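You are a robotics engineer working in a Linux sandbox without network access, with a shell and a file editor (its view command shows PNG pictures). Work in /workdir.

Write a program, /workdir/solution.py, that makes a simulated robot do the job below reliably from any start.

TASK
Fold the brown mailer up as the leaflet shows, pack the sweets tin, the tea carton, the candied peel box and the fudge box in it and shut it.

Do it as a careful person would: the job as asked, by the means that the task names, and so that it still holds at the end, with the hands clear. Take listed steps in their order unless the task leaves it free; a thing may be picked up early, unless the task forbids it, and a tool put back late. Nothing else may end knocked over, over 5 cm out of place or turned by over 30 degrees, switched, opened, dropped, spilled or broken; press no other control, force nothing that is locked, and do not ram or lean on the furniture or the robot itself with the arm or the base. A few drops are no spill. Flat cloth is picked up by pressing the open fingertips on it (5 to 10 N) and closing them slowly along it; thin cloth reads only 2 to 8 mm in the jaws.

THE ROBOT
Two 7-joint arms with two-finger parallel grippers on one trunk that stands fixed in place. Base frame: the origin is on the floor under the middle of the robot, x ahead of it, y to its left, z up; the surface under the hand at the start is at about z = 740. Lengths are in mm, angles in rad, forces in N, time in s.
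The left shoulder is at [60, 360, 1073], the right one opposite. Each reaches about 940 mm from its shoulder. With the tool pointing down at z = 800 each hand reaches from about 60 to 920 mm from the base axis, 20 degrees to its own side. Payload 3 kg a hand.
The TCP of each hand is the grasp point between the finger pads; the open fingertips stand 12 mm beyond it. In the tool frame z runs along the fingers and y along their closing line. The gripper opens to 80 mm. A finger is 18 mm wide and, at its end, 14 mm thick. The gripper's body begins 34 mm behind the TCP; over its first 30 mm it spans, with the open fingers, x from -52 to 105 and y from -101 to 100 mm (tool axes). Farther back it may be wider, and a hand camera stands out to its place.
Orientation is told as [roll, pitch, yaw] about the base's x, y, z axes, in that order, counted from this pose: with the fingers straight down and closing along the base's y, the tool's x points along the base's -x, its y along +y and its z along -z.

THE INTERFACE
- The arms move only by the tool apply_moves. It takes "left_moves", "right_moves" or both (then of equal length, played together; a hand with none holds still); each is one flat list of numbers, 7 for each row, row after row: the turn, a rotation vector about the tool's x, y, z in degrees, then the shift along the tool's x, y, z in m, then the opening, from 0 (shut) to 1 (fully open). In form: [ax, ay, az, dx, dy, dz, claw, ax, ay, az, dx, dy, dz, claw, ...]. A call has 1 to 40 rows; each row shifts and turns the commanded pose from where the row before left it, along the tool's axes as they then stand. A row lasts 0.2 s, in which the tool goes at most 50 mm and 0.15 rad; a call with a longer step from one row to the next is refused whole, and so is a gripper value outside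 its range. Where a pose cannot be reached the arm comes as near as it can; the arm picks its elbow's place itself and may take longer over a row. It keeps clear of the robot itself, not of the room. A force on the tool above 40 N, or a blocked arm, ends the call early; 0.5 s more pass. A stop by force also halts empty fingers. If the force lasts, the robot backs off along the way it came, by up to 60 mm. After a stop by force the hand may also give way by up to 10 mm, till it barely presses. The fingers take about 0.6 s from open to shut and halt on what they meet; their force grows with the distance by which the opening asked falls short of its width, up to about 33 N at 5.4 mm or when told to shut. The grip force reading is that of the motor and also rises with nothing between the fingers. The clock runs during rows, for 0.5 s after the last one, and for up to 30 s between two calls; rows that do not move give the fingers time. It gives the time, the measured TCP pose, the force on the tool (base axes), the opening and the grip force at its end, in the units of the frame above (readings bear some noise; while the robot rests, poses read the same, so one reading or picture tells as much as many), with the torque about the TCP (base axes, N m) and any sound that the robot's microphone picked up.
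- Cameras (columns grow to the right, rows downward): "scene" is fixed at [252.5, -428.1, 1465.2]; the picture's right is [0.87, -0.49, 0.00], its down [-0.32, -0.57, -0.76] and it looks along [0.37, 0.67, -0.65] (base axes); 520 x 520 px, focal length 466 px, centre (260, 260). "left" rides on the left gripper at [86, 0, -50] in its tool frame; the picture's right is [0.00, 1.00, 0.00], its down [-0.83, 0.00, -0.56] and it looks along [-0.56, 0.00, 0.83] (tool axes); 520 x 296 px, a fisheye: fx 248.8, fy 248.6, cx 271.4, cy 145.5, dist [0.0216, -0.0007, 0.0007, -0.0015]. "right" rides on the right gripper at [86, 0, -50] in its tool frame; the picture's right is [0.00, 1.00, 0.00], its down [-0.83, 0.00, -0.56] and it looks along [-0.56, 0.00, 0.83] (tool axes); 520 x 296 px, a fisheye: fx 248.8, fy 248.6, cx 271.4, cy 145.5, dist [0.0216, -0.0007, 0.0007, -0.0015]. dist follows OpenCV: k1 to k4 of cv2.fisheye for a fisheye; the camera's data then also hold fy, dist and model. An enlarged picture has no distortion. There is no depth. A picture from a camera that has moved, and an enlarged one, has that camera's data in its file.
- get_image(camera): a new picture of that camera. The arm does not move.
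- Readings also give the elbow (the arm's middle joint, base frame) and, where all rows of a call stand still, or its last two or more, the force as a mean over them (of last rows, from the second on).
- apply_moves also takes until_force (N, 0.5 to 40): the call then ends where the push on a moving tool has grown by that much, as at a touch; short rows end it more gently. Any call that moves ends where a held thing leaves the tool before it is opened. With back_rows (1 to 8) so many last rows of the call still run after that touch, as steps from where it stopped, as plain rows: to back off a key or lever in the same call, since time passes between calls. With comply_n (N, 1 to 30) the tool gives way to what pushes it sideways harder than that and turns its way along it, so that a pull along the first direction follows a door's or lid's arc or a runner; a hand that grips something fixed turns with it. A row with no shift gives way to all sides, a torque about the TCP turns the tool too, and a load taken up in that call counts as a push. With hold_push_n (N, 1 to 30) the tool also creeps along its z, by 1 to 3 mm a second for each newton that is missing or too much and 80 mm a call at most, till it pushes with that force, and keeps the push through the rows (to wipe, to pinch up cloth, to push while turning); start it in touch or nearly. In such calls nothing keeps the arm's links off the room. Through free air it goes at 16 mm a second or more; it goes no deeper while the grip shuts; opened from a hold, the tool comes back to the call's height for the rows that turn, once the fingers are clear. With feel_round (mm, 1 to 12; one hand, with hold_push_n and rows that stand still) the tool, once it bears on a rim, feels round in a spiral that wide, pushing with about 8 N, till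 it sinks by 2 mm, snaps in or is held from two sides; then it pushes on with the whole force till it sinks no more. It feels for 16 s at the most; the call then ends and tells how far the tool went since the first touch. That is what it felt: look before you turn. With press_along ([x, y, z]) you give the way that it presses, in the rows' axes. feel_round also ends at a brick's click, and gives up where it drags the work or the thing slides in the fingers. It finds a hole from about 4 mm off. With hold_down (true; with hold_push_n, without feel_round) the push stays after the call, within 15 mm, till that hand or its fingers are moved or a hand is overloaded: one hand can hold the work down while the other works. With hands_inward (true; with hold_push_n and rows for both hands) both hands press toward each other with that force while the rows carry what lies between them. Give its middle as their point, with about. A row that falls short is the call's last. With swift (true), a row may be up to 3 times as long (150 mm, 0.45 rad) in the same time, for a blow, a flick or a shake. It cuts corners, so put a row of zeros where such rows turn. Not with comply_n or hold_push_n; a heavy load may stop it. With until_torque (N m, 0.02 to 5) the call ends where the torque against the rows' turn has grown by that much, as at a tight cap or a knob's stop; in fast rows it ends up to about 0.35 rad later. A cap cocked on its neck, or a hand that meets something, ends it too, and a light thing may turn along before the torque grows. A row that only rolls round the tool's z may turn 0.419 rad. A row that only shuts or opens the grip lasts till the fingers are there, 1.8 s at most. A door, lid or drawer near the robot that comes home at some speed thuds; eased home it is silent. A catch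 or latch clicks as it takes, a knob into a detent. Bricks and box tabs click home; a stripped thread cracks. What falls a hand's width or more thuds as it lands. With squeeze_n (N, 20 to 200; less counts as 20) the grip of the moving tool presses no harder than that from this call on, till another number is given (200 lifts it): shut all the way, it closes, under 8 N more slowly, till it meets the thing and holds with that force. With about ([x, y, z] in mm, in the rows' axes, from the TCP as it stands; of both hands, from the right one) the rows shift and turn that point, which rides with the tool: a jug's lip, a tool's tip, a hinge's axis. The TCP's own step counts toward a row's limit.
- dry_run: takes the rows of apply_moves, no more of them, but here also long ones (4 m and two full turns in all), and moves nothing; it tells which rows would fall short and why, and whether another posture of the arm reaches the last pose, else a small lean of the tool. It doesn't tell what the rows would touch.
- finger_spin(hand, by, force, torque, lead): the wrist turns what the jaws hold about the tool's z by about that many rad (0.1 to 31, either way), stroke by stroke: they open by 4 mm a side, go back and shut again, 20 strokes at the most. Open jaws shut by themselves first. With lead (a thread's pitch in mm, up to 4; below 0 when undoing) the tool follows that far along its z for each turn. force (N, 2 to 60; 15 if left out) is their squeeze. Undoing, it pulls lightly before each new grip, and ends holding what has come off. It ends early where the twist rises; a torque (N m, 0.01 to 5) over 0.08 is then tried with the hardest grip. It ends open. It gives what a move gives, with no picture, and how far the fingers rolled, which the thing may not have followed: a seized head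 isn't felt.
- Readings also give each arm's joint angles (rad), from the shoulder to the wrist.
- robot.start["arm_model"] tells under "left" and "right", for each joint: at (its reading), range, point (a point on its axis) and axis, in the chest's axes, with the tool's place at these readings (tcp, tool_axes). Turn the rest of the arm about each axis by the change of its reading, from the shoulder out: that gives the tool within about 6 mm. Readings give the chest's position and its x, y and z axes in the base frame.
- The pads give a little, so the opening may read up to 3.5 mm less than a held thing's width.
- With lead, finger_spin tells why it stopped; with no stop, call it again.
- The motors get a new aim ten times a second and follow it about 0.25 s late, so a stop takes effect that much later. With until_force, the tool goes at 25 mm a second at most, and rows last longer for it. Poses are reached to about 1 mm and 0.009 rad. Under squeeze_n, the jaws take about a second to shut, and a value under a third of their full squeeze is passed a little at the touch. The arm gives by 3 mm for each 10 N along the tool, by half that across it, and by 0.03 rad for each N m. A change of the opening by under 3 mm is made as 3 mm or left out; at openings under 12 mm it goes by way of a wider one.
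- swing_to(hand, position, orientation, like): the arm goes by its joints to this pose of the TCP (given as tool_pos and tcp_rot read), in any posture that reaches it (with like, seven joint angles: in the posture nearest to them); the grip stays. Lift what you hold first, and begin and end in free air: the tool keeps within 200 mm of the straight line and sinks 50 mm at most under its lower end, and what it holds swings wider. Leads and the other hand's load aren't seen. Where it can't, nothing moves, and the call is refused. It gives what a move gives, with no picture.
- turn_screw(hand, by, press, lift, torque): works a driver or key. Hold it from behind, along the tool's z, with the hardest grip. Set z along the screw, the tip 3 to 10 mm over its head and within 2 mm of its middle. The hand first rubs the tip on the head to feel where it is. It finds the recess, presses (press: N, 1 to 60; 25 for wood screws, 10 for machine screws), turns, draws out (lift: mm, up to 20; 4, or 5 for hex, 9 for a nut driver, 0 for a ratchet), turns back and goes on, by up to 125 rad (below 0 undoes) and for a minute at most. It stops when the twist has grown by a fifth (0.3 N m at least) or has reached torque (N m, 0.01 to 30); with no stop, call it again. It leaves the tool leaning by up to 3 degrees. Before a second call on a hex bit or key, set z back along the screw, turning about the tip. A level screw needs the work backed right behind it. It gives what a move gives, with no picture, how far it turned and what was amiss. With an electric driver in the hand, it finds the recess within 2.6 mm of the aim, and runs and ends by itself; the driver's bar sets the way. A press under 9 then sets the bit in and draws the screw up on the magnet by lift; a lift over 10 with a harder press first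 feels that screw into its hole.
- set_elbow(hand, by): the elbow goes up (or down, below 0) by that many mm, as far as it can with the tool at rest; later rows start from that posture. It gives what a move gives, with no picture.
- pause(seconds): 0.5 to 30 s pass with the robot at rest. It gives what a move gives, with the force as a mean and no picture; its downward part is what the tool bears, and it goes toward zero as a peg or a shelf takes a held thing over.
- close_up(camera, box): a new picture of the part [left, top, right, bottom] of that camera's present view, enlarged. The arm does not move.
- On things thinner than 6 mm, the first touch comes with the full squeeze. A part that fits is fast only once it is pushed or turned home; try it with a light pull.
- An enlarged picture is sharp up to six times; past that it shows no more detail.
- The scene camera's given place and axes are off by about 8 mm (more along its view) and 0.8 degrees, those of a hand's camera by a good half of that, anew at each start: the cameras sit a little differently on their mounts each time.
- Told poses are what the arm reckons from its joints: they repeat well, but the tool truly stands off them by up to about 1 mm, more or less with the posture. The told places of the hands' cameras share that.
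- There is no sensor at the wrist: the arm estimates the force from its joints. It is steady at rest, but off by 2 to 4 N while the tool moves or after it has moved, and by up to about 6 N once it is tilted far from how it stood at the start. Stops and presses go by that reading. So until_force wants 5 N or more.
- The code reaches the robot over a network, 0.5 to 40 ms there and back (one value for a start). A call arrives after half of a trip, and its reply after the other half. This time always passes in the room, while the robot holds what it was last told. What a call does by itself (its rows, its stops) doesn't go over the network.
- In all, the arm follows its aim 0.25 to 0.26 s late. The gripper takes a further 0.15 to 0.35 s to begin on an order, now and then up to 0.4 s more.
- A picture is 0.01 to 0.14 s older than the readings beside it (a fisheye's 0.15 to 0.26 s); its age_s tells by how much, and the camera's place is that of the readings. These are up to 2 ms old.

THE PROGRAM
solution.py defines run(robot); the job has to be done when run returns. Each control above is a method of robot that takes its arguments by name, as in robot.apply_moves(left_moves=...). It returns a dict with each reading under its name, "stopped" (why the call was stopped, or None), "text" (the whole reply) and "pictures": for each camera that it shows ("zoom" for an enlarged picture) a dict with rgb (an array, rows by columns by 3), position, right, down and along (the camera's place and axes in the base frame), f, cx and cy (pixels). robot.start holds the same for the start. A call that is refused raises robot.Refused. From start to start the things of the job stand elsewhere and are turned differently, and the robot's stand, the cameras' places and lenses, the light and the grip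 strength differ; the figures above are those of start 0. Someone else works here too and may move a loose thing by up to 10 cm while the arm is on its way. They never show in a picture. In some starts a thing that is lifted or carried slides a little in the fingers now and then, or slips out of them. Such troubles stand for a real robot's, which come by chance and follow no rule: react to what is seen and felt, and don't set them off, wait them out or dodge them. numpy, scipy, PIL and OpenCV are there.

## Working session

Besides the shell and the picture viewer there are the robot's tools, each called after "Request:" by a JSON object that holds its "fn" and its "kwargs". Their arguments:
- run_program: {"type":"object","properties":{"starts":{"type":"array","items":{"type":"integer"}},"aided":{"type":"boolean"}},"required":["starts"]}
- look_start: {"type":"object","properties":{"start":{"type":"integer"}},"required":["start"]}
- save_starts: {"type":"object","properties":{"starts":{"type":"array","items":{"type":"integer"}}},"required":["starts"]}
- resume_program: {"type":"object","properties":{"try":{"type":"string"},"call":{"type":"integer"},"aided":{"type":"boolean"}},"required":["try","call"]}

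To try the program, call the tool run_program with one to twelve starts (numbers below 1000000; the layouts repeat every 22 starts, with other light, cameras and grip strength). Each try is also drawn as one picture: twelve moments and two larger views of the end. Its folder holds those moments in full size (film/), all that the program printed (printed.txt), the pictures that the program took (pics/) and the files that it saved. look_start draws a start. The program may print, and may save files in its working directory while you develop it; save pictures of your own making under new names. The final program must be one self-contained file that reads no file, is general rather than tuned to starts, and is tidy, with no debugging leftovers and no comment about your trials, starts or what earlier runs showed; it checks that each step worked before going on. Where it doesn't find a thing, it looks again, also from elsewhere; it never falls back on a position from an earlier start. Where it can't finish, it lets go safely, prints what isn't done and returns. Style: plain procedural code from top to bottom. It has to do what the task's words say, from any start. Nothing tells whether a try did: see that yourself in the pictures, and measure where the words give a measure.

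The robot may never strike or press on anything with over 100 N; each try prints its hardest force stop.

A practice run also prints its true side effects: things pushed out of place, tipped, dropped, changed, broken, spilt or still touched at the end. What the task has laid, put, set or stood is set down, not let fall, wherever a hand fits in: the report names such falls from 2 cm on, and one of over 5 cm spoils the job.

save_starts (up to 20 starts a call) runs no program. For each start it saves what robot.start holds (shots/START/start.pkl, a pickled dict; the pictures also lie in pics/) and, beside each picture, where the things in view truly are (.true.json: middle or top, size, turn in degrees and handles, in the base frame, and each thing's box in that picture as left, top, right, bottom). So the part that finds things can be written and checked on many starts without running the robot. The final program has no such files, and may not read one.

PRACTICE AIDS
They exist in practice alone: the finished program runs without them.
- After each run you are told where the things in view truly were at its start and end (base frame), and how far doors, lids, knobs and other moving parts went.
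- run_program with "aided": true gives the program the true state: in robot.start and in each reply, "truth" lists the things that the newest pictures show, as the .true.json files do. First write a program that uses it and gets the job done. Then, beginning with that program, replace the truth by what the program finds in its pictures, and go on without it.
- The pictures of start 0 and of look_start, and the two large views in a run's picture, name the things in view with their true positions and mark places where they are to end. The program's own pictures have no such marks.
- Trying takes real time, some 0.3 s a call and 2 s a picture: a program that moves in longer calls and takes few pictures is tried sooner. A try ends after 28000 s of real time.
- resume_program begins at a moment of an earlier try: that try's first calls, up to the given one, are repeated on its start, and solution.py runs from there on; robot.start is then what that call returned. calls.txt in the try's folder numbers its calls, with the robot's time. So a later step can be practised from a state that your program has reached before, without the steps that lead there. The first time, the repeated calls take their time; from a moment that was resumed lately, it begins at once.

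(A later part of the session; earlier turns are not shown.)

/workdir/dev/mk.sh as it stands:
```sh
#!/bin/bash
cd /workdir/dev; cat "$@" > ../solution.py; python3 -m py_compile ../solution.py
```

```bash
cd /workdir; ls; wc -l src/*.py; cat mk.sh; cat src/d_room.py
```

```text
__pycache__
dev
mk.sh
pics
runs
shots
solution.py
src
src_102
src_110
src_111
src_118
start0
   255 src/a_head.py
   304 src/b_arms.py
   242 src/c_see.py
   175 src/d_room.py
   435 src/e_strokes.py
   255 src/f_plan.py
    82 src/g_look.py
   246 src/h_pack.py
    69 src/i_napkin.py
    57 src/y_main.py
  2120 total
#!/bin/bash
cd /workdir; cat src/[a-y]_*.py > solution.py; for f in "$@"; do cat dev/$f.py >> solution.py; done; python3 -m py_compile solution.py


# ---------------------------------------------------------------- the room

def find_table(views):
    """The table's frame: its origin on the front edge, where the floor's colour ends, and x across that edge."""
    cell, x_range, y_range = 5, (-100, 1000), (-900, 900)
    points = table_grid(flat(0, 0, 0), x_range, y_range, cell)
    bare = cv2.dilate(footprint(S.mailer, flat(0, 0, 0), x_range, y_range, cell), np.ones((9, 9))) == 0
    slopes = np.zeros((2, *bare.shape))
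    for view in views:
        floor, shown = from_above([view], [np.minimum(1, 2 * likeness(view, 'mailer'))], points)
        slopes += np.gradient(cv2.GaussianBlur(floor, (0, 0), 1)) * ndimage.binary_erosion(bare & (shown > 0), None, 3)
    best = -np.inf
    for yaw in np.arange(-75, 75, 0.5):
        way = np.array(cs(yaw))
        bins = np.maximum(0, points[..., :2] @ way / 3).astype(int)
        drop = ndimage.gaussian_filter1d(np.bincount(bins.ravel(), -np.tensordot(way, slopes, 1).ravel()), 2)
        drop = drop[40:int(way @ (S.mailer['x'], S.mailer['y']) / 3)]
        if len(drop) and drop.max() > best:
            best, table = drop.max(), flat(*way * (3 * (np.argmax(drop) + 40.5)), yaw)
    return table


def distances(mask):
    return ndimage.distance_transform_edt(~mask) * MAP[2] if mask.any() else np.full(mask.shape, 999.0)


def find_wall(views):
    """How far along the table its end meets the wall, which shows as a straight step to a lighter and warmer grey."""
    points, steps = table_grid(S.table, (20, 450), *MAP[1:]), []
    for view in views:
        pixels = project(view, points)
        shade = sample(view.light + 2 * (view.hue[..., 0] - view.hue[..., 1]), pixels)
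        shade[sample(view.usable, pixels) < 0.9] = np.nan
        steps.append(shade[:, 4:] - shade[:, :-4])
    along = np.arange(*MAP[1], MAP[2])[2:-2]
    step = np.ma.median(np.ma.masked_invalid(np.vstack(steps)), 0).filled(0)
    return along[np.argmax(step * (along > seen_from(S.table, place()[:3, 3])[1] + 200))]


def off_table(views):
    """A map of how far the hue is from that of the table round the blank; NaN where no view shows it."""
    points = table_grid(S.table, *MAP)
    near = distances(footprint(S.mailer, S.table, *MAP) > 0)
    ring = (near > 15) & (near < 90) & (seen_from(S.table, points)[..., 0] > 20)
    maps = []
    for view in views:
        pixels = project(view, points)
        hue, shown = sample(view.hue, pixels), sample(view.usable, pixels) > 0.9
        table = hue[ring & shown & (np.abs(hue).max(2) < 0.15)]
        if len(table) > 100:
            maps.append(np.ma.array(hue - np.median(table, 0), mask=np.dstack([~shown] * 2)))
    return np.abs(np.ma.median(np.ma.array(maps), 0).filled(np.nan)).max(2)


def find_napkin(views):
    """The cells of the map that the yellow napkin covers; none if the views show too little of it."""
    masks = [(view.hue < (0.2, -0.5)).all(2) for view in views]
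    yellow = from_above(views, masks, table_grid(S.table, *MAP))[0] > 0.7
    blobs = ndimage.label(ndimage.binary_closing(yellow & (S.layers['goods'][1] > 30), iterations=2))[0]
    napkin = blobs == 1 + np.argmax(np.bincount(blobs.ravel(), minlength=2)[1:])
    return napkin & (napkin.sum() > 400)


def map_room(views):
    """Maps the wall at the table's end, the tall and the low things on the table, and the cloth. Finds the goods."""
    u, v = np.moveaxis(seen_from(S.table, table_grid(S.table, *MAP))[..., :2], -1, 0)
    tint, beyond = off_table(views), v >= find_wall(views)
    top = (u > 15) & (distances(beyond) > 15) & (distances(footprint(S.mailer, S.table, *MAP) > 0) > 10)
    pale = ndimage.binary_opening(top & ~(tint < 0.055) & ~(tint > 0.17), np.ones((6, 6)))
    taken = ndimage.binary_opening(top & ~(tint < 0.065), np.ones((2, 2)))
    tall = taken & (distances(pale) < 50)
    S.layers = dict(wall=(2000, distances(beyond)), tall=(350, distances(tall)))
    S.free = np.uint8((u > 0) & ~beyond & ~tall)
    S.goods = {}
    for name in GOODS:
        find_goods(views, name)
    blobs = ndimage.label(taken & ~tall & (S.layers['goods'][1] > 16))[0]
    low, cloth = (blobs > 0) & (np.bincount(blobs.ravel())[blobs] > 160), distances(find_napkin(views)) < 28
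    S.layers.update(low=(52, distances(low & ~cloth)), cloth=(55, distances(low & cloth)))


def map_uncovered(views):
    """Adds the cloth to the map that lay under the blank or that it has drawn along."""
    points = table_grid(S.table, *MAP)
    tint, shown = from_above(views, [(np.abs(view.hue).max(2) > 0.6) for view in views], points)
    near = distances(footprint(S.mailer, S.table, *MAP) > 0) < 120
    taken = ndimage.binary_opening((tint > 0.9) & near & (S.free > 0) & (S.layers['goods'][1] > 40), np.ones((3, 3)))
    S.layers['cloth'] = (55, np.minimum(S.layers['cloth'][1], distances(taken)))


def sightings(views, name, allowed, least):
    """The allowed places at which the views bear out at least this share of the outline of one of the goods."""
    fits = [fit(views, {**state, 'yaw': state['yaw'] + turned}, dict(x=10, y=10, yaw=10), (14, 10, 6, 3, 2))
            for state, match in search(views, name, S.table, MAP, allowed) if match > 0.42 for turned in (0, 90)]
    return [state for state, share in fits if share > least]


def find_goods(views, name, radius=None, least=0.6):
    """Searches for one of the goods, if need be only round its last place. Tells whether the pictures show it.

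    Glare on it in one view can spoil the search in all of them together, so that each is then tried alone.
    """
    allowed = S.free > footprint(S.mailer, S.table, *MAP)
    if radius:
        allowed = allowed * (np.linalg.norm(table_grid(S.table, *MAP) - place(S.goods[name])[:3, 3], axis=2) < radius)
    found = sightings(views, name, allowed, least)
    if not found and not radius:
        found = [state for view in views for state in sightings([view], name, allowed, 0.85)]
    if found:
        S.goods[name] = max(found, key=lambda state: support(views, state))
    map_goods()
    return bool(found)


def map_goods():
    covered = sum((footprint(state, S.table, *MAP) for state in S.goods.values()), np.zeros_like(S.free))
    S.layers['goods'] = (22, distances(covered > 0))


def look_from(hand, pose):
    """Takes a hand to a pose, or as near to it as suits its arm. Tells whether it got there."""
    way = unit((seen_from(place(), S.arms[hand].point[0]) - pose.T[:3, 3]) * (1, 1, 0))
    best, chosen, depth = 7, None, crowding(hand)
    for i, (pull, rise) in enumerate(((0, 0), (0, 50), (60, 0), (-60, 30), (120, 30), (-120, 60), (180, 60))):
        path = [shifted(pose, *way * pull + (0, 0, rise))]
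        T = place() @ path[0].T
        cost = i / 2 + (depth(*hand_balls(T[:3, :3], T[:3, 3], pose.gap)) / 15) ** 2
        cost += ease(hand, path) + brushing(spot(S.mailer), path) if cost < best else 0
        if cost < best:
            best, chosen = cost, path
    try:
        if chosen:
            stage(hand, chosen)
    except Trouble:
        return False
    return bool(chosen)


def look_with_both(poses):
    """Takes pictures from a pose for each hand. A hand that finds no way to its pose tries again after the other."""
    for hand in [hand for hand, pose in poses.items() if not look_from(hand, pose)]:
        look_from(hand, poses[hand])
    wait(0.5)
    return [take(hand) for hand in HANDS]


def look_round():
    """Looks at the mailer and the table round it from high in front and from the sides."""
    middle = carry(place(), (0, 55, 0))
    ahead = within(flat(*middle[:2], np.degrees(np.arctan2(middle[1], middle[0])) * 0.8 - 96))
    views = []
    for where in (lambda side: tips(side * 170, -170, 340, 0, -19, gap=80),
                  lambda side: tips(side * 190, -30, 230, side * 90, gap=80)):
        order = sorted(HANDS, key=lambda hand: np.linalg.norm(S.aim[hand][:2, 3] - middle[:2]))
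        views += look_with_both({hand: moved(ahead, where(SIDE[hand])) for hand in order})
    return views + [take('scene', surface(S.mailer))]


def survey():
    """Finds the blank and maps the table. The blank's known outline also shows how the cameras sit."""
    views = [make_view(camera, picture) for camera, picture in S.robot.start['pictures'].items()]
    S.scene = next(view for view in views if view.camera == 'scene')
    for _ in range(3):
        S.mailer = search(views, 'mailer', flat(0, 0, 0), ((100, 1050), (-750, 750), 6))[0][0]
        S.mailer = fit(views, S.mailer, dict(x=30, y=30, yaw=10), (30, 20, 12, 6, 3), CAMERAS)[0]
        views += look_round()
        S.mailer, share = fit(views, S.mailer, dict(x=10, y=10, yaw=3), (8, 5, 3, 2, 2), CAMERAS)
        if share > 0.55:
            S.table = find_table(views)
            map_room(views)
            return views
        views, S.mounts = views[-5:], {camera: np.zeros(6) for camera in CAMERAS}
    raise Trouble('the blank is not to be seen')
```

```bash
cd /workdir; cat src/f_plan.py
```

```text
# ---------------------------------------------------------------- where the mailer should lie

def spot(state):
    return np.array([state['x'], state['y'], state['yaw']])


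def put(state, where):
    return {**state, **dict(zip(('x', 'y', 'yaw'), where))}


def at_spots(spots, points):
    """Points of the mailer's frame in the base frame, for each of many spots (x, y, yaw)."""
    (c, s), (x, y, z) = cs(spots[..., 2:]), np.asarray(points, float).T
    return np.stack([spots[..., :1] + c * x - s * y, spots[..., 1:2] + s * x + c * y, TABLE + z + 0 * c], -1)


def glide(start, end, count):
    """Spots on the way from one to another, with the middle of the blank going straight."""
    t = np.linspace(0, 1, count + 1)[1:, None]
    start, end = start[..., None, :], end[..., None, :]
    spots = start + t * np.concatenate([(end - start)[..., :2], wrap((end - start)[..., 2:])], -1)
    first, middle, last = (at_spots(where, [(0, 60, 0)])[..., 0, :2] for where in (start, spots, end))
    spots[..., :2] += first + t * (last - first) - middle
    return spots


def outline(state):
    """Points along the edges of the mailer's pieces, in its own frame."""
    frames = pieces(put(state, (0, 0, 0)))
    return np.vstack([carry(T, SLABS[name].points[::4]) for name, T in frames.items()]) - (0, 0, TABLE)


def in_the_way(spots, card, edge):
    """A cost for card that runs into other things, and for a base that is not this far from the table's edge."""
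    points = at_spots(spots, card)
    fixed = np.maximum(0, 1 - room_gap(points, ('wall', 'tall', 'low', 'cloth')) / 16) ** 2
    loose = np.maximum(0, 1 - room_gap(points, ('goods',)) / 12) ** 2
    base = seen_from(S.table, at_spots(spots, [(-93, -59, 0), (93, -59, 0), (93, 59, 0), (-93, 59, 0)]))[..., 0]
    return 2 * fixed.sum(-1) + 0.5 * loose.sum(-1) + (np.maximum(0, edge - base.min(-1)) / 8) ** 2


def brushing(spots, path, card=None):
    """A cost for a hand that comes close to other things on its path; to the mailer too, if its points are given."""
    lowest_first = sorted(path, key=lambda pose: pose.T[2, 3])
    balls = [hand_balls(T[:3, :3], np.maximum(T[:3, 3], (-np.inf, -np.inf, 14)), gap) for T, gap in lowest_first]
    middles, radii = (np.concatenate(part) for part in zip(*balls))
    kept = np.unique(np.round(np.c_[middles / 14, radii]), axis=0, return_index=True)[1]
    points, radii = at_spots(spots, middles[kept]), radii[kept]
    gap = np.minimum(room_gap(points, ('wall', 'tall')) - 18, room_gap(points, ('cloth', 'goods')) - 6)
    if card:
        gap = np.minimum(gap, card.query(points, distance_upper_bound=80)[0] - 22)
    toppling = np.maximum(0, radii + 8 - room_gap(points, ('low',))).max(-1)
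    return (np.maximum(0, radii - gap).max(-1) / 8) ** 2 + (toppling / 3) ** 2


def unsupported(spots, path):
    """A cost for open fingertips that would press on card where it juts over the table's edge."""
    pressing = [backed(pose, -12).T[:3, 3] for pose in path if pose.gap == 80 and pose.T[2, 3] < 20]
    inside = seen_from(S.table, at_spots(spots, pressing))[..., 0].min(-1) if pressing else np.inf
    return (np.maximum(0, 12 - inside) / 5) ** 2


def stretching(spots, hand, path):
    """A quick guess at the strain of a path, by how far it takes the wrist from the shoulder."""
    wrists = at_spots(spots, [backed(pose, 210).T[:3, 3] for pose in path]) - S.arms[hand].point[1]
    far = np.linalg.norm(wrists, axis=-1)
    return (np.maximum(0, np.maximum(far - 730, 330 - far)).max(-1) / 20) ** 2


def effort(strokes, state, limit=np.inf):
    """How hard strokes are on a mailer in this state. The sum is broken off at the limit."""
    total = 0
    for hand, path in legs(strokes).values():
        if total < limit:
            total += brushing(spot(state), path) + unsupported(spot(state), path) + ease(hand, path, state, False)
    return total


def rough_effort(step, state, spots):
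    """A quick guess at how hard a step is at each of many spots."""
    return np.min([sum(brushing(spots, path) + unsupported(spots, path) + stretching(spots, hand, path)
                       for hand, path in legs(step.strokes(first, state)).values()) for first in step.hands], 0)


def easiest_way(step, state, limit=np.inf):
    """The least effort with which a step can be done, and the hand for it."""
    best, chosen = limit, step.hands[-1]
    for hand in step.hands:
        cost = 6 * S.mishaps.count((step.name, hand))
        cost += effort(step.strokes(hand, state), state, best - cost) if best > 0.3 else np.inf
        if cost < best:
            best, chosen = cost, hand
    return best, chosen


def outlook(number):
    """The steps after this one, each with the state that it will meet."""
    states = accumulate(STEPS[number:], lambda state, step: after(step, state), initial=S.mailer)
    return list(zip(STEPS[number:], states))[1:]


def best_spot(spots, costs, step, edge, later=()):
    """Of spots with their own costs, the one at which a step is easiest. Later steps count a little."""
    costs = costs + in_the_way(spots, outline(S.mailer), edge)
    rough = costs + rough_effort(step, S.mailer, spots)
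    for ahead, state in later:
        kept = np.argsort(rough)[:400]
        spots, costs, rough = spots[kept], costs[kept], rough[kept]
        rough += 0.2 * np.minimum(5, in_the_way(spots, outline(state), edge) + rough_effort(ahead, state, spots))
    best, chosen = np.inf, spots[np.argmin(rough)]
    for tried in range(24):
        i = np.argmin(rough)
        if rough[i] > best - 0.3 or (tried >= 8 and best < 6):
            break
        total = costs[i] + easiest_way(step, put(S.mailer, spots[i]), best - costs[i])[0]
        for ahead, state in later:
            if total < best:
                total += 0.2 * easiest_way(ahead, put(state, spots[i]), 5)[0]
        if total < best - 0.01:
            best, chosen = total, spots[i]
        rough[np.linalg.norm((spots - spots[i]) / (35, 35, 9), axis=1) < 1] = np.inf
    return chosen, best


def awkward(spots):
    """A mild cost for spots that are not in front of the robot, with the lid away from it."""
    bearing = np.degrees(np.arctan2(spots[:, 1], spots[:, 0]))
    return ((np.hypot(spots[:, 0], spots[:, 1]) - 500) / 120) ** 2 + (wrap(spots[:, 2] + 90 - 0.4 * bearing) / 30) ** 2


def spot_at_edge():
    """A spot where the front wall juts over the table's edge, so that a finger can get under it."""
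    v, yaw = (values.ravel() for values in np.meshgrid(np.arange(-400, 600, 12), np.arange(-130, -49, 4)))
    c, s = cs(yaw)
    spots = carry(S.table, np.c_[-120.5 * s - 38 * np.abs(c) - 35, v, 0 * v])
    spots[:, 2] = yaw + heading(S.table)
    change = spots - spot(S.mailer)
    far = np.linalg.norm(change[:, :2], axis=1) / 300 + np.abs(wrap(change[:, 2])) / 90
    return best_spot(spots, 0.3 * awkward(spots) + far + (c / 0.25) ** 2, STEPS[0], -30)


def spot_for(number):
    """A spot to which the mailer can be slid, and that suits this step and, if possible, the later ones."""
    spots = spot(S.mailer) + np.mgrid[-320:321:20, -320:321:20, -72:73:8].reshape(3, -1).T
    spots = spots[awkward(spots) < 4]
    spots = spots[in_the_way(spots, outline(S.mailer), 12) < 6]
    way = in_the_way(glide(spot(S.mailer), spots, 6)[:, :5], outline(S.mailer)[::2], -30).max(1)
    grip_ease = np.min([stretching(spots, hand, [slide_grip(hand)]) for hand in HANDS], 0)
    return best_spot(spots, 0.5 * awkward(spots) + way + grip_ease, STEPS[number], 12, outlook(number))


def overhang():
    """How far the flat front wall juts over the table's edge, at the least, where a finger would lift it."""
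    return -seen_from(S.table, carry(place(), [(-38, -120.5, 0), (38, -120.5, 0)]))[:, 0].max()


def way_to(goal_spot):
    """Spots by which the flat blank gets to the goal with the least contact with other things."""
    start, card, random = spot(S.mailer), outline(S.mailer)[::2], np.random.default_rng(0)
    best = glide(start, goal_spot, 3)[:2]
    for spread in (1, 0.7, 0.45, 0.3, 0.15):
        vias = best + spread * random.normal(size=(250, 2, 3)) * (60, 60, 20)
        vias[0] = best
        stops = np.concatenate([np.tile(start, (250, 1, 1)), vias, np.tile(goal_spot, (250, 1, 1))], 1)
        ways = glide(stops[:, :-1], stops[:, 1:], 6)
        change = np.diff(stops, axis=1)
        lengths = np.linalg.norm(np.dstack([change[..., :2], 3.5 * wrap(change[..., 2])]), axis=2)
        pick = np.argmin((lengths * (1 + in_the_way(ways, card, -25).mean(2))).sum(1))
        best = vias[pick]
    return np.vstack([glide(a, b, 1 + int(length / 20)) for a, b, length in
                      zip(stops[pick], stops[pick, 1:], lengths[pick])])


def in_corner(corner, side, facing, out=0, z=0):
    """A shut finger in a corner of the blank's outline, or so far out of it."""
    (x, y), (c, s) = CORNERS[corner][0], cs(CORNERS[corner][1])
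    return tips(side * (x + out * c), y + out * s, z, facing * side * 90)


def carry_strokes(fingers, spots):
    """Two shut fingers enclose the flat blank by corners of its outline and shove it along."""
    def both(step, T, *offsets, feels=False):
        return Stroke({hand: [moved(at, in_corner(*finger, *offset)) for at in T for offset in offsets]
                       for hand, finger in fingers.items()}, step, feels=feels)

    frames = [within(flat(*where)) for where in spots]
    return [*(reach(hand, in_corner(*finger, 16, 50)) for hand, finger in fingers.items()),
            both(15, [np.eye(4)], (14, 10), (14, 3)), both(0.7, [np.eye(4)], (14, -1), feels=True),
            both(4, [np.eye(4)], (14, 0), (14, 0), (14, 0), (0, 0)), both(12, frames, (0, 0)),
            both(6, frames[-1:], (5, 0), (7, 10)), both(30, frames[-1:], (7, 70))]


def shove(spots):
    """The strokes that take the blank farthest along these spots with one setting of the fingers, and its way."""
    spots = np.vstack([spot(S.mailer), spots])
    options = []
    for corners, side, facings in product(CORNER_PAIRS, (1, -1), ((1, 1), (1, -1), (-1, 1))):
        fingers = {hand: (corner, side * SIDE[hand], facing) for hand, corner, facing in zip(HANDS, corners, facings)}
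        poses = {hand: in_corner(*finger) for hand, finger in fingers.items()}
        left, right = points = [at_spots(spots, [pose.T[:3, 3]])[:, 0] for pose in poses.values()]
        cost = sum(brushing(spots, [pose]) + stretching(spots, hand, [pose]) for hand, pose in poses.items())
        cost += np.interp(left[:, 1] - right[:, 1], (-300, -130, 30, 100, 140), (60, 7, 6, 1, 0))
        cost += (np.maximum(0, -6 - seen_from(S.table, points)[..., 0].min(0)) / 5) ** 2 + (min(facings) < 0) / 2
        worst = np.maximum.accumulate(cost)
        options += [(worst[n] + 6 * (1 - n / (len(spots) - 1)) + 2 * (n < len(spots) - 1), n, fingers)
                    for n in range(len(spots) - 1, 0, -3)]
    best, chosen = 25, None
    for cost, n, fingers in sorted(options, key=lambda option: option[0])[:60]:
        if cost < best - 0.3:
            strokes = carry_strokes(fingers, spots[1:n + 1])
            cost += effort(strokes, S.mailer, best - cost)
            if cost < best:
                best, chosen = cost, (strokes, spots[:n + 1])
    if not chosen:
        raise Trouble('the fingers cannot get at the blank')
    return chosen


def relocate(strokes, way):
    """Plays strokes that move the mailer along a way, and sees how far it got."""
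    try:
        play(strokes, company=False)
    except Trouble as trouble:
        print(f'While moving the mailer: {trouble}.')
        back_off()
    return inspect([put(S.mailer, way[i]) for i in (-1, 0, len(way) // 2)])


def bring_to_edge():
    """Shoves the flat blank to where its front wall can be lifted."""
    target = None
    for _ in range(6):
        if 22 < overhang() < 52 and easiest_way(STEPS[0], S.mailer)[0] < (3 if target is None else 8):
            return
        if target is None:
            target = spot_at_edge()[0]
        relocate(*shove(way_to(target)))
    raise Trouble("the blank does not get to the table's edge")


def make_room(number):
    """Slides the mailer if this step would be hard to do where it lies."""
    for _ in range(3):
        cost = easiest_way(STEPS[number], S.mailer)[0] + in_the_way(spot(S.mailer), outline(S.mailer), 8)
        target, better = spot_for(number) if cost > 2.5 else (None, np.inf)
        if not better < cost + 2:
            return
        way = np.vstack([spot(S.mailer), glide(spot(S.mailer), target, 6)])
        strokes = min((slide_strokes(hand, way) for hand in HANDS), key=lambda strokes: effort(strokes, S.mailer))
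        make_way(*legs(strokes)[0])
        relocate(strokes, way)
        if np.linalg.norm((spot(S.mailer) - target) / (20, 20, 8)) < 1:
            return
```

```bash
cd /workdir; cat dev/tail0.py dev/s_sur.py dev/res.py dev/common.py dev/n2.py; ls runs | tail -12
```

```text
# ---- development only
import pickle, time, traceback
np.set_printoptions(precision=1, suppress=True, linewidth=200)
class Spy:
    def __init__(s, robot):
        s.r = robot; s.start = robot.start; s.Refused = robot.Refused; s.truth = {}; s.fresh = {}; s.n = 0; s.shots = []; s.states = {}; s.note(robot.start)
    def note(s, r):
        for t in r.get('truth', []): s.truth[t['name']] = t
    def __getattr__(s, name):
        def call(**kw):
            s.n += 1
            try: r = getattr(s.r, name)(**kw)
            except s.Refused as e: s.n -= 1; print('REFUSED', name, str(e)[:120]); raise
            s.note(r)
            if r.get('stopped') and 'as was asked' not in r['stopped']: print('   STOP', s.n, name, r['stopped'][:90])
            for k in r:
                if 'leant' in k and name not in ('get_image', 'close_up'): print('   LEANT', s.n, k)
            if name in ('get_image', 'close_up'):
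                for t in r.get('truth') or []: s.fresh[t['name']] = t
                s.shots.append(dict(n=s.n, camera=kw['camera'], picture=list(r['pictures'].values())[0], truth=r.get('truth'), reply={k: v for k, v in S.reply.items() if k not in ('pictures', 'text', 'truth')}, gap=dict(S.gap), mailer=dict(getattr(S, 'mailer', {})), tag=getattr(S, 'tag', ''), mounts=dict(S.mounts), goods=dict(getattr(S, 'goods', {}))))
            else: s.fresh = {}
            open('log.txt', 'a').write(f'{s.n} {name} ' + repr({k: v for k, v in r.items() if k not in ('pictures', 'truth', 'text')}) + '\n')
            return r
        return call
def short(st):
    return f"({st['x']:.1f},{st['y']:.1f},{st['yaw']:.1f}) " + ' '.join(f"{''.join(w[0] for w in k.split())}={v:.0f}" for k, v in st.items() if k in PANELS and abs(v) > 2.5)
def off_truth():
    T = S.robot.fresh
    if 'brown mailer' not in T: return ''
    t = T['brown mailer']; d = seen_from(flat(*t['centre'][:2], t['yaw']), place()[:3, 3])
    out = f" | off {d[0]:.1f},{d[1]:.1f},{wrap(S.mailer['yaw'] - t['yaw']):.1f}" + (f" tilt {t['tilt']}" if t['tilt'] else '')
    for k, v in T.items():
        c = k[13:].replace('lid wing', 'wing').replace('tuck flap', 'tuck')
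        if 'now' in v and c in PANELS and abs(v['now'] - S.mailer.get(c, 0)) > 7: out += f" {''.join(w[0] for w in c.split())}!{v['now']:.0f}"
    return out
_move, _locate, _fold, _run, _survey = move, locate, fold, run, survey
def move(paths, step=40, spin=0.14, touch=None):
    r = _move(paths, step, spin, touch)
    for h in paths:
        f = np.linalg.norm(S.reply[f'{h}_force'])
        if f > 27: print(f'   force {h} {f:.0f} at call {S.robot.n}')
    return r
def locate(views, guesses, creases=()):
    q = _locate(views, guesses, creases)
    full = f"[{S.robot.n} t={S.reply['clock']:.0f}] q{q:.2f} {short(S.mailer)} c{S.clicks} {off_truth()}"
    open('looks.txt', 'a').write(f'{len(views)} ' + full + '\n')
    if len(views) > 2: print(f"[{S.robot.n}] q{q:.2f}", *(f'{S.mailer[c]:.0f}' for c in creases), spot(S.mailer).round() if not creases else '', f'c{S.clicks}' if S.clicks else '', off_truth())
    return q
def survey():
    V = _survey(); print(f"[{S.robot.n}] survey", short(S.mailer), off_truth(), {k[:3]: tuple(spot(v).round().astype(int).tolist()) for k, v in S.goods.items()}); return V
def fold(number):
    S.tag = STEPS[number].name; print(f'--{number}@{S.robot.n}', end=' ')
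    S.robot.states[S.robot.n] = pickle.dumps((number, {k: v for k, v in vars(S).items() if k not in ('robot', 'reply', 'source')}))
    _fold(number)
def run(robot):
    spy = Spy(robot); t0 = time.time()
    try: globals().get('main', _run)(spy)
    except Exception: print([l.strip() for l in traceback.format_exc().splitlines() if '^' not in l and '~' not in l][-5:])
    pickle.dump(dict(start=robot.start, shots=spy.shots, truth=spy.truth, states=spy.states), open('shots.pkl', 'wb'))
    print('real', round(time.time() - t0), 'cpu', round(time.process_time()), 'clock', S.reply['clock'])
_look_from = look_from
def look_from(hand, pose):
    r = _look_from(hand, pose)
    if not r: print(f'(nolook {hand[0]} {S.robot.n})', end=' ')
    return r

def main(robot):
    begin(robot)
    survey()
    S.robot.states[S.robot.n] = pickle.dumps((0, {k: v for k, v in vars(S).items() if k not in ('robot', 'reply', 'source')}))

def restore(robot, run, call):
    number, state = pickle.loads(pickle.load(open(f'/workdir/runs/{run}/shots.pkl', 'rb'))['states'][call])
    begin0 = dict(working='left', holding=None, packed=[], piles={1: 3, -1: 3}, clicks=0, mishaps=[], objected=False, doubts=[])
    vars(S).update(begin0); vars(S).update(state); S.robot = robot; robot.n = call; wait(0.5)
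    return number
def ab(name): return ''.join(w[0] for w in name.split())
def st(tag='', cams=CAMERAS, only=None):
    S.robot.fresh = {}
    for c in cams: S.robot.get_image(camera=c)
    T = S.robot.fresh; s = f"[{tag} {S.robot.n}]"
    for h in HANDS:
        M = within(measured(h)); p = M[:3, 3] + 12 * M[:3, 2]
        if p[2] < 235: s += f" {h[0]}{p.round().astype(int)} F{np.round(place()[:3,:3].T @ S.reply[h+'_force']).astype(int)} o{S.reply[h+'_opening']:.1f} |"
    for k, v in T.items():
        c = k[13:].replace('lid wing', 'wing').replace('tuck flap', 'tuck')
        if 'now' in v and c in PANELS and abs(v['now']) > 1.5 and (not only or any(o in c for o in only)): s += f" {ab(c)}={v['now']:.0f}"
    if 'brown mailer' in T:
        t = T['brown mailer']; d = seen_from(place(), t['centre']); s += f" M({d[0]:.1f},{d[1]:.1f},{wrap(t['yaw'] - S.mailer['yaw']):.1f})" + (f" tilt {t['tilt']}" if t['tilt'] else '')
    print(' '.join(s.split()), S.reply.get('heard') or '')
def play_each(strokes, show=None, **k):
    ways = legs(strokes)
    for i, stroke in enumerate(strokes):
        try:
            if not stroke.step: stage(*ways[i], True)
            elif stroke.till_click and S.clicks > 1: continue
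            else: perform(stroke)
        except Trouble as t:
            st(f'{i} trouble', **k); raise
        if show is None or i in show: st(i, **k)
def from_truth():
    S.robot.fresh = {}
    for c in CAMERAS: S.robot.get_image(camera=c)
    T = S.robot.fresh; t = T['brown mailer']
    S.mailer = dict(S.mailer, x=t['centre'][0], y=t['centre'][1], yaw=t['yaw'])
    for k, v in T.items():
        c = k[13:].replace('lid wing', 'wing').replace('tuck flap', 'tuck')
        if 'now' in v and c in PANELS: S.mailer[c] = v['now']
    S.aim = {h: measured(h) for h in HANDS}; S.gap = {h: S.reply[h + '_opening'] for h in HANDS}
import sys,pickle,json,glob,time,os; sys.path.insert(0,'/workdir/dev')
for f in sorted(glob.glob('/workdir/src/[a-y]_*.py')): exec(compile(open(f).read(),f,'exec'))
from PIL import Image
np.set_printoptions(precision=2,suppress=True,linewidth=200)
def things(i):
    return {t['name']:t for f in glob.glob(f'/workdir/shots/{i}/pics/*.true.json') for t in json.load(open(f))['things']}
def draw(v,state,k=2,im=None):
    if im is None: im=cv2.resize(v.picture['rgb'],None,fx=k,fy=k,interpolation=cv2.INTER_CUBIC); im[cv2.resize(v.usable,None,fx=k,fy=k)<0.5]//=2
    e=rim(v,state)
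    for p,f in zip(e.pixels,e.free):
        cv2.circle(im,tuple(np.round((p+0.5)*k-0.5).astype(int).tolist()),1,(255,0,0) if f else (0,0,255),-1)
    return im
def reset(s):
    S.cast={}; S.mounts={c:np.zeros(6) for c in('left','right','scene')}; S.gap={'left':80,'right':80}; S.reply=s; S.layers={}; S.doubts=[]; load_arms(s); S.aim={h:measured(h) for h in HANDS}
def save(ims,n,name='pics/a.png'):
    ims=list(ims); H=max(i.shape[0] for i in ims); W=max(i.shape[1] for i in ims)
    ims=[np.pad(i,((0,H-i.shape[0]),(0,W-i.shape[1]),(0,0))) for i in ims]
    while len(ims)%n: ims.append(np.zeros_like(ims[0]))
    Image.fromarray(np.vstack([np.hstack(ims[i:i+n]) for i in range(0,len(ims),n)])).save('/workdir/'+name)
def ortho(v,T,xr,yr,cell,z=0):
    p=project(v,table_grid(T,xr,yr,cell,z)); return (cv2.remap(v.picture['rgb'],p.astype('f4'),None,cv2.INTER_LINEAR)*(0.4+0.6*(sample(v.usable,p)>0.9)[...,None])).astype('u1')
def load_run(run):
    d=pickle.load(open(f'/workdir/runs/{run}/shots.pkl','rb')); return d
def views_of(d,shots=None,start=True):
    reset(d['start']); V=[make_view(c,p) for c,p in d['start']['pictures'].items()]; S.scene=[v for v in V if v.camera=='scene'][0]
    if not start: V=[]
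    for s in (d['shots'] if shots is None else shots):
        S.reply=s['reply']; S.gap=s['gap']; V.append(make_view(s['camera'],s['picture']))
    return V
def true_state(T,name='brown mailer'):
    t=T[name]; return dict(name=name.replace('brown ',''),x=t['centre'][0],y=t['centre'][1],yaw=t['yaw'])
exec(open('/workdir/dev/common.py').read())
def load_state(run,k=None):
    d=load_run(run); k=k or min(d['states']); num,state=pickle.loads(d['states'][k]); vars(S).update(state); S.reply=[s for s in d['shots'] if s['n']<=k][-1]['reply']; return d
def mapim(way=None):
    im=np.full(S.free.shape+(3,),255,np.uint8)
    im[S.free==0]=(200,200,200)
    for n,c in (('wall',(90,90,90)),('tall',(200,0,0)),('low',(0,150,0)),('goods',(0,0,255))): im[S.layers[n][1]==0]=c
    im=cv2.resize(im,None,fx=3,fy=3,interpolation=cv2.INTER_NEAREST)
    for i,w in enumerate([] if way is None else way):
        m=footprint(put(S.mailer,w),S.table,MAP[0],MAP[1],4/3)
        cs_,_=cv2.findContours(m,cv2.RETR_EXTERNAL,cv2.CHAIN_APPROX_NONE); cv2.drawContours(im,cs_,-1,(255-int(255*i/len(way)),120,int(255*i/len(way))),1)
    return im[150:700,150:1150]
if __name__=='__main__':
    d=load_state(sys.argv[1])
    t=spot_at_edge(); print(t); w=way_to(t[0]); print(w); print(in_the_way(w,outline(S.mailer)[::2],-25))
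    st,way=shove(w); print(way[-1])
    V=views_of(d,d['shots'][:5]); 
    d=load_state(sys.argv[1])
    tint=off_table(V)
    save([mapim(np.vstack([spot(S.mailer),w[1::2]])), cv2.resize(np.dstack([np.clip(np.nan_to_num(tint,nan=1)*1000,0,255).astype('u1')]*3),None,fx=3,fy=3,interpolation=cv2.INTER_NEAREST)[150:700,150:1150]],1)
120_start107
120_start69
120_start87
120_start92
120_start94
120_start98
121_start68
121_start71
121_start74
121_start75
121_start84
121_start86
```

```bash
cd /workdir; cat src/g_look.py src/y_main.py
```

```text
# ---------------------------------------------------------------- looking at the mailer

def lookout(hand):
    """A pose beside the mailer from which the hand's camera sees all of it."""
    side, yaw = SIDE[hand], S.mailer['yaw']
    if S.mailer.get('back wall', 0) < 30:
        middle, height, lean = 40, 220, 6
    else:
        middle, height, lean = (-50, 230, 26) if S.mailer.get(f'{hand} outer wall', 0) > 60 else (-40, 260, 12)
    x, y, _ = carry(place(), (0, middle, 0))
    askew = wrap(yaw + 90 - 0.4 * np.degrees(np.arctan2(y, x)))
    view = flat(x, y, yaw - askew + np.clip(askew, -25, 25))
    return moved(within(view), tips(side * 220, 0, height, side * 90, 0, side * lean, 80))


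def look_at_mailer():
    """Draws the hands aside, the one that is farther in last, and takes pictures."""
    order = sorted(HANDS, key=lambda hand: SIDE[hand] * here(hand).T[0, 3], reverse=True)
    return look_with_both({hand: lookout(hand) for hand in order}) + [take('scene', surface(S.mailer))]


def scan(views, state, crease, most):
    """The state with one crease at the angle that the pictures bear out best."""
    angles = np.append(np.arange(most, -48 if 'ear' in crease else -1, -3), state.get(crease, 0))
    scores = [support(views, {**state, crease: angle}, 4) for angle in angles]
    return {**state, crease: angles[np.argmax(scores + 5 * np.exp(-((angles - angles[-1]) / 15) ** 2))]}


def refine(views, state, creases):
    """Fits the mailer's place, the given creases with the ears that hang on them, and then all that is raised."""
    state = fit(views, state, dict(x=15, y=15, yaw=5), (16, 9, 5))[0]
    for name, (parent, *_) in PANELS.items():
        if name in creases and name not in held_square(state):
            state = scan(views, state, name, creases[name][2])
        elif parent in creases and 'ear' in name and state[parent] > 30:
            state = scan(views, state, name, 30)
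    raised = {name: 5 for name, (parent, *_) in PANELS.items() if (state.get(name) or state.get(parent, 0) > 30)
              and not name.endswith(('wall top', 'inner wall')) and name not in held_square(state)}
    return fit(views, state, dict(x=5, y=5, yaw=2, **raised), (7, 4, 2.5, 2))


def locate(views, guesses, creases=()):
    """Finds the mailer in the pictures, near one of the guesses or else where it has been pushed to."""
    def best(fits):
        return max(fits, key=lambda found: support(views, found[0]))

    found = best(refine(views, guess, creases) for guess in guesses)
    if found[1] < 0.5:
        shifts = product(guesses[:2], range(-100, 101, 50), range(-100, 101, 50), (-16, 0, 16))
        rough = best(fit(views, put(guess, spot(guess) + shift), dict(x=25, y=25, yaw=9), (30, 16, 8))
                     for guess, *shift in shifts)[0]
        found = best([found, refine(views, rough, creases)])
    S.mailer = found[0]
    return found[1]


def confirm():
    """Makes sure that the mailer was not moved while the arm was on its way. It never objects twice in a row."""
    known, objected, S.objected = S.mailer, S.objected, False
    wait(0.5)
    locate([take(hand) for hand in HANDS], [known])
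    found, S.mailer = S.mailer, known
    if not objected and np.linalg.norm((spot(found) - spot(known)) / (10, 10, 5)) > 1:
        S.objected = True
        raise Trouble('the mailer has been moved')


def inspect(guesses, creases=()):
    """Finds anew where the mailer and the goods lie, and how the creases stand. Gives the views."""
    S.mailer, *S.doubts = guesses
    views, S.doubts = look_at_mailer(), []
    if locate(views, guesses, creases) < 0.35:
        views += look_round()
        if locate(views, guesses, creases) < 0.25:
            raise Trouble('the mailer is not to be made out')
    if S.mailer.get('back wall', 0) < 60:
        for name in S.goods:
            find_goods(views, name, 110)
        map_uncovered(views)
    return views


# ---------------------------------------------------------------- the job

def fold(number):
    """Does one of the leaflet's steps, and again if the pictures show that it did not take."""
    step = STEPS[number]
    for attempt in range(4):
        if number == 0 and S.mailer.get('front wall', 0) < 25:
            bring_to_edge()
        if attempt and step.strokes is lid_strokes and S.mailer.get('lid', 0) < 25 and not S.objected:
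            print('The lid did not go down; its wings are folded anew.')
            fold(number - 3)
            fold(number - 2)
        if number and S.mailer.get('lid', 0) < 15:
            make_room(number)
        if not step.creases:
            return pack()
        hand = easiest_way(step, S.mailer)[1]
        try:
            play(step.strokes(hand, S.mailer))
        except Trouble as trouble:
            print(f'While {step.name}: {trouble}.')
            if isinstance(trouble, NoWay):
                S.mishaps.append((step.name, hand))
            back_off()
        latched = step.strokes is not side_wall_strokes or S.clicks > 1 or attempt > 1
        inspect(outcomes(step), step.creases)
        if latched and all(S.mailer[crease] >= least - 2 * attempt for crease, (least, _, _) in step.creases.items()):
            return
    raise Trouble(f'{step.name} did not work')


def begin(robot):
    S.robot, S.reply, S.clicks, S.objected, S.cast, S.layers = robot, robot.start, 0, False, {}, {}
    S.mounts = {camera: np.zeros(6) for camera in CAMERAS}
    S.aim = {hand: measured(hand) for hand in HANDS}
    S.gap = {hand: S.reply[f'{hand}_opening'] for hand in HANDS}
    S.working, S.holding, S.napkin, S.piles = 'left', None, None, {1: 3, -1: 3}
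    S.packed, S.mishaps, S.doubts = [], [], []
    load_arms(robot.start)


def run(robot):
    begin(robot)
    left = [step.name for step in STEPS]
    try:
        uncover(survey())
        for number in range(len(STEPS)):
            fold(number)
            del left[0]
        print('The mailer is folded, packed and shut.')
        left = ['putting the napkin back']
        put_napkin_back()
    except (Trouble, robot.Refused) as trouble:
        back_off()
        print(f'Stopped, as {trouble}. Not done: {", ".join(left)}.')
```

```bash
cd /workdir; ./mk.sh tail0 s_sur; cat runs/121_start68/printed.txt | head -30; cat runs/121_start75/printed.txt | head -30
```

```text
Stopped, as the blank does not get to the table's edge. Not done: raising the front wall, breaking the back crease, raising the back wall, folding the left ears in, folding the right ears in, rolling the left side wall over, rolling the right side wall over, packing the goods, folding the left wing, folding the right wing, folding the tuck, shutting the lid.
While raising the back wall: stopped in row 5 (left hand): the force on the tool passed its limit at 40 N (the readings are from after the stop).
Stopped, as the mailer is not to be made out. Not done: raising the back wall, folding the left ears in, folding the right ears in, rolling the left side wall over, rolling the right side wall over, packing the goods, folding the left wing, folding the right wing, folding the tuck, shutting the lid.
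```

Request:
{"fn": "run_program", "kwargs": {"starts": [68], "aided": true}}

```text
start 68: the program ran to its end; ended at 12 s after 11 calls; force stops 0; side effects: none; picture: runs/122_start68/film.png
truly, at the start (base frame, mm): brown mailer middle [563.0, 153.0, 741.0], turned -95.0 degrees; sweets tin middle [544.0, 437.0, 750.0], turned -1.0 degrees; brown mailer inside top [567.0, 153.0, 743.0], turned -95.0 degrees; tea carton middle [644.0, 496.0, 750.0], turned 43.0 degrees; candied peel box middle [753.0, 469.0, 749.0], turned 83.0 degrees; fudge box middle [745.0, 365.0, 750.0], turned 179.0 degrees; brown mailer right front ear middle [464.0, 46.0, 741.0], turned to -0.0 degrees (shut 90.0, open 0.0); brown mailer front wall middle [474.0, 161.0, 741.0], turned to 0.0 degrees (shut 90.0, open 0.0); brown mailer right outer wall middle [552.0, 29.0, 741.0], turned to -0.0 degrees (shut 90.0, open 0.0); brown mailer left front ear middle [485.0, 277.0, 741.0], turned to -0.0 degrees (shut 90.0, open 0.0); brown mailer right wall top middle [549.0, -6.0, 741.0], turned to 0.0 degrees (shut 90.0, open 0.0); brown mailer right inner wall middle [546.0, -40.0, 741.0], turned to 0.0 degrees (shut 90.0, open 0.0); brown mailer left inner wall middle [581.0, 347.0, 741.0], turned to 0.0 degrees (shut 90.0, open 0.0); brown mailer left wall top middle [578.0, 313.0, 741.0], turned to 0.0 degrees (shut 90.0, open 0.0); brown mailer left outer wall middle [575.0, 278.0, 741.0], turned to -0.0 degrees (shut 90.0, open 0.0); holder side middle [475.0, -185.0, 766.0], turned -90.0 degrees
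truly, at the end (base frame, mm): brown mailer middle [563.0, 153.0, 741.0], turned -95.0 degrees; sweets tin middle [544.0, 437.0, 750.0], turned -1.0 degrees; brown mailer inside top [567.0, 153.0, 743.0], turned -95.0 degrees; tea carton middle [644.0, 496.0, 750.0], turned 43.0 degrees; candied peel box middle [753.0, 469.0, 749.0], turned 83.0 degrees; fudge box middle [745.0, 365.0, 750.0], turned 179.0 degrees; brown mailer left inner wall middle [581.0, 347.0, 741.0], turned to 0.0 degrees (shut 90.0, open 0.0); brown mailer left wall top middle [578.0, 313.0, 741.0], turned to 0.0 degrees (shut 90.0, open 0.0); brown mailer right inner wall middle [546.0, -40.0, 741.0], turned to 0.0 degrees (shut 90.0, open 0.0); brown mailer right wall top middle [549.0, -6.0, 741.0], turned to 0.0 degrees (shut 90.0, open 0.0); brown mailer left outer wall middle [575.0, 278.0, 741.0], turned to -0.0 degrees (shut 90.0, open 0.0); brown mailer right back ear middle [642.0, 30.0, 741.0], turned to 0.0 degrees (shut 90.0, open 0.0); brown mailer right outer wall middle [552.0, 29.0, 741.0], turned to -0.0 degrees (shut 90.0, open 0.0); holder side middle [567.0, -185.0, 766.0], turned -90.0 degrees; brown mailer left front ear middle [485.0, 277.0, 741.0], turned to -0.0 degrees (shut 90.0, open 0.0); brown mailer left back ear middle [663.0, 261.0, 741.0], turned to 0.0 degrees (shut 90.0, open 0.0)
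truly, parts that move: brown mailer right front ear turns from 90 (shut) to 0 (open) degrees: -0 at the start, -0 to -0 on the way, -0 at the end; brown mailer front wall turns from 90 (shut) to 0 (open) degrees: 0 at the start, 0 to 0 on the way, 0 at the end; brown mailer right outer wall turns from 90 (shut) to 0 (open) degrees: -0 at the start, -0 to -0 on the way, -0 at the end; brown mailer left front ear turns from 90 (shut) to 0 (open) degrees: -0 at the start, -0 to -0 on the way, -0 at the end; brown mailer right wall top turns from 90 (shut) to 0 (open) degrees: 0 at the start, 0 to 0 on the way, 0 at the end; brown mailer right inner wall turns from 90 (shut) to 0 (open) degrees: 0 at the start, 0 to 0 on the way, 0 at the end; brown mailer left inner wall turns from 90 (shut) to 0 (open) degrees: 0 at the start, 0 to 0 on the way, 0 at the end; brown mailer left wall top turns from 90 (shut) to 0 (open) degrees: 0 at the start, 0 to 0 on the way, 0 at the end
[11] survey (563.3,152.8,-95.3)   | off 0.2,0.4,-0.3 {'swe': (546, 437, 179), 'tea': (645, 496, 43), 'can': (755, 468, 82), 'fud': (746, 364, 179)}
real 22 cpu 5 clock 12.1
```

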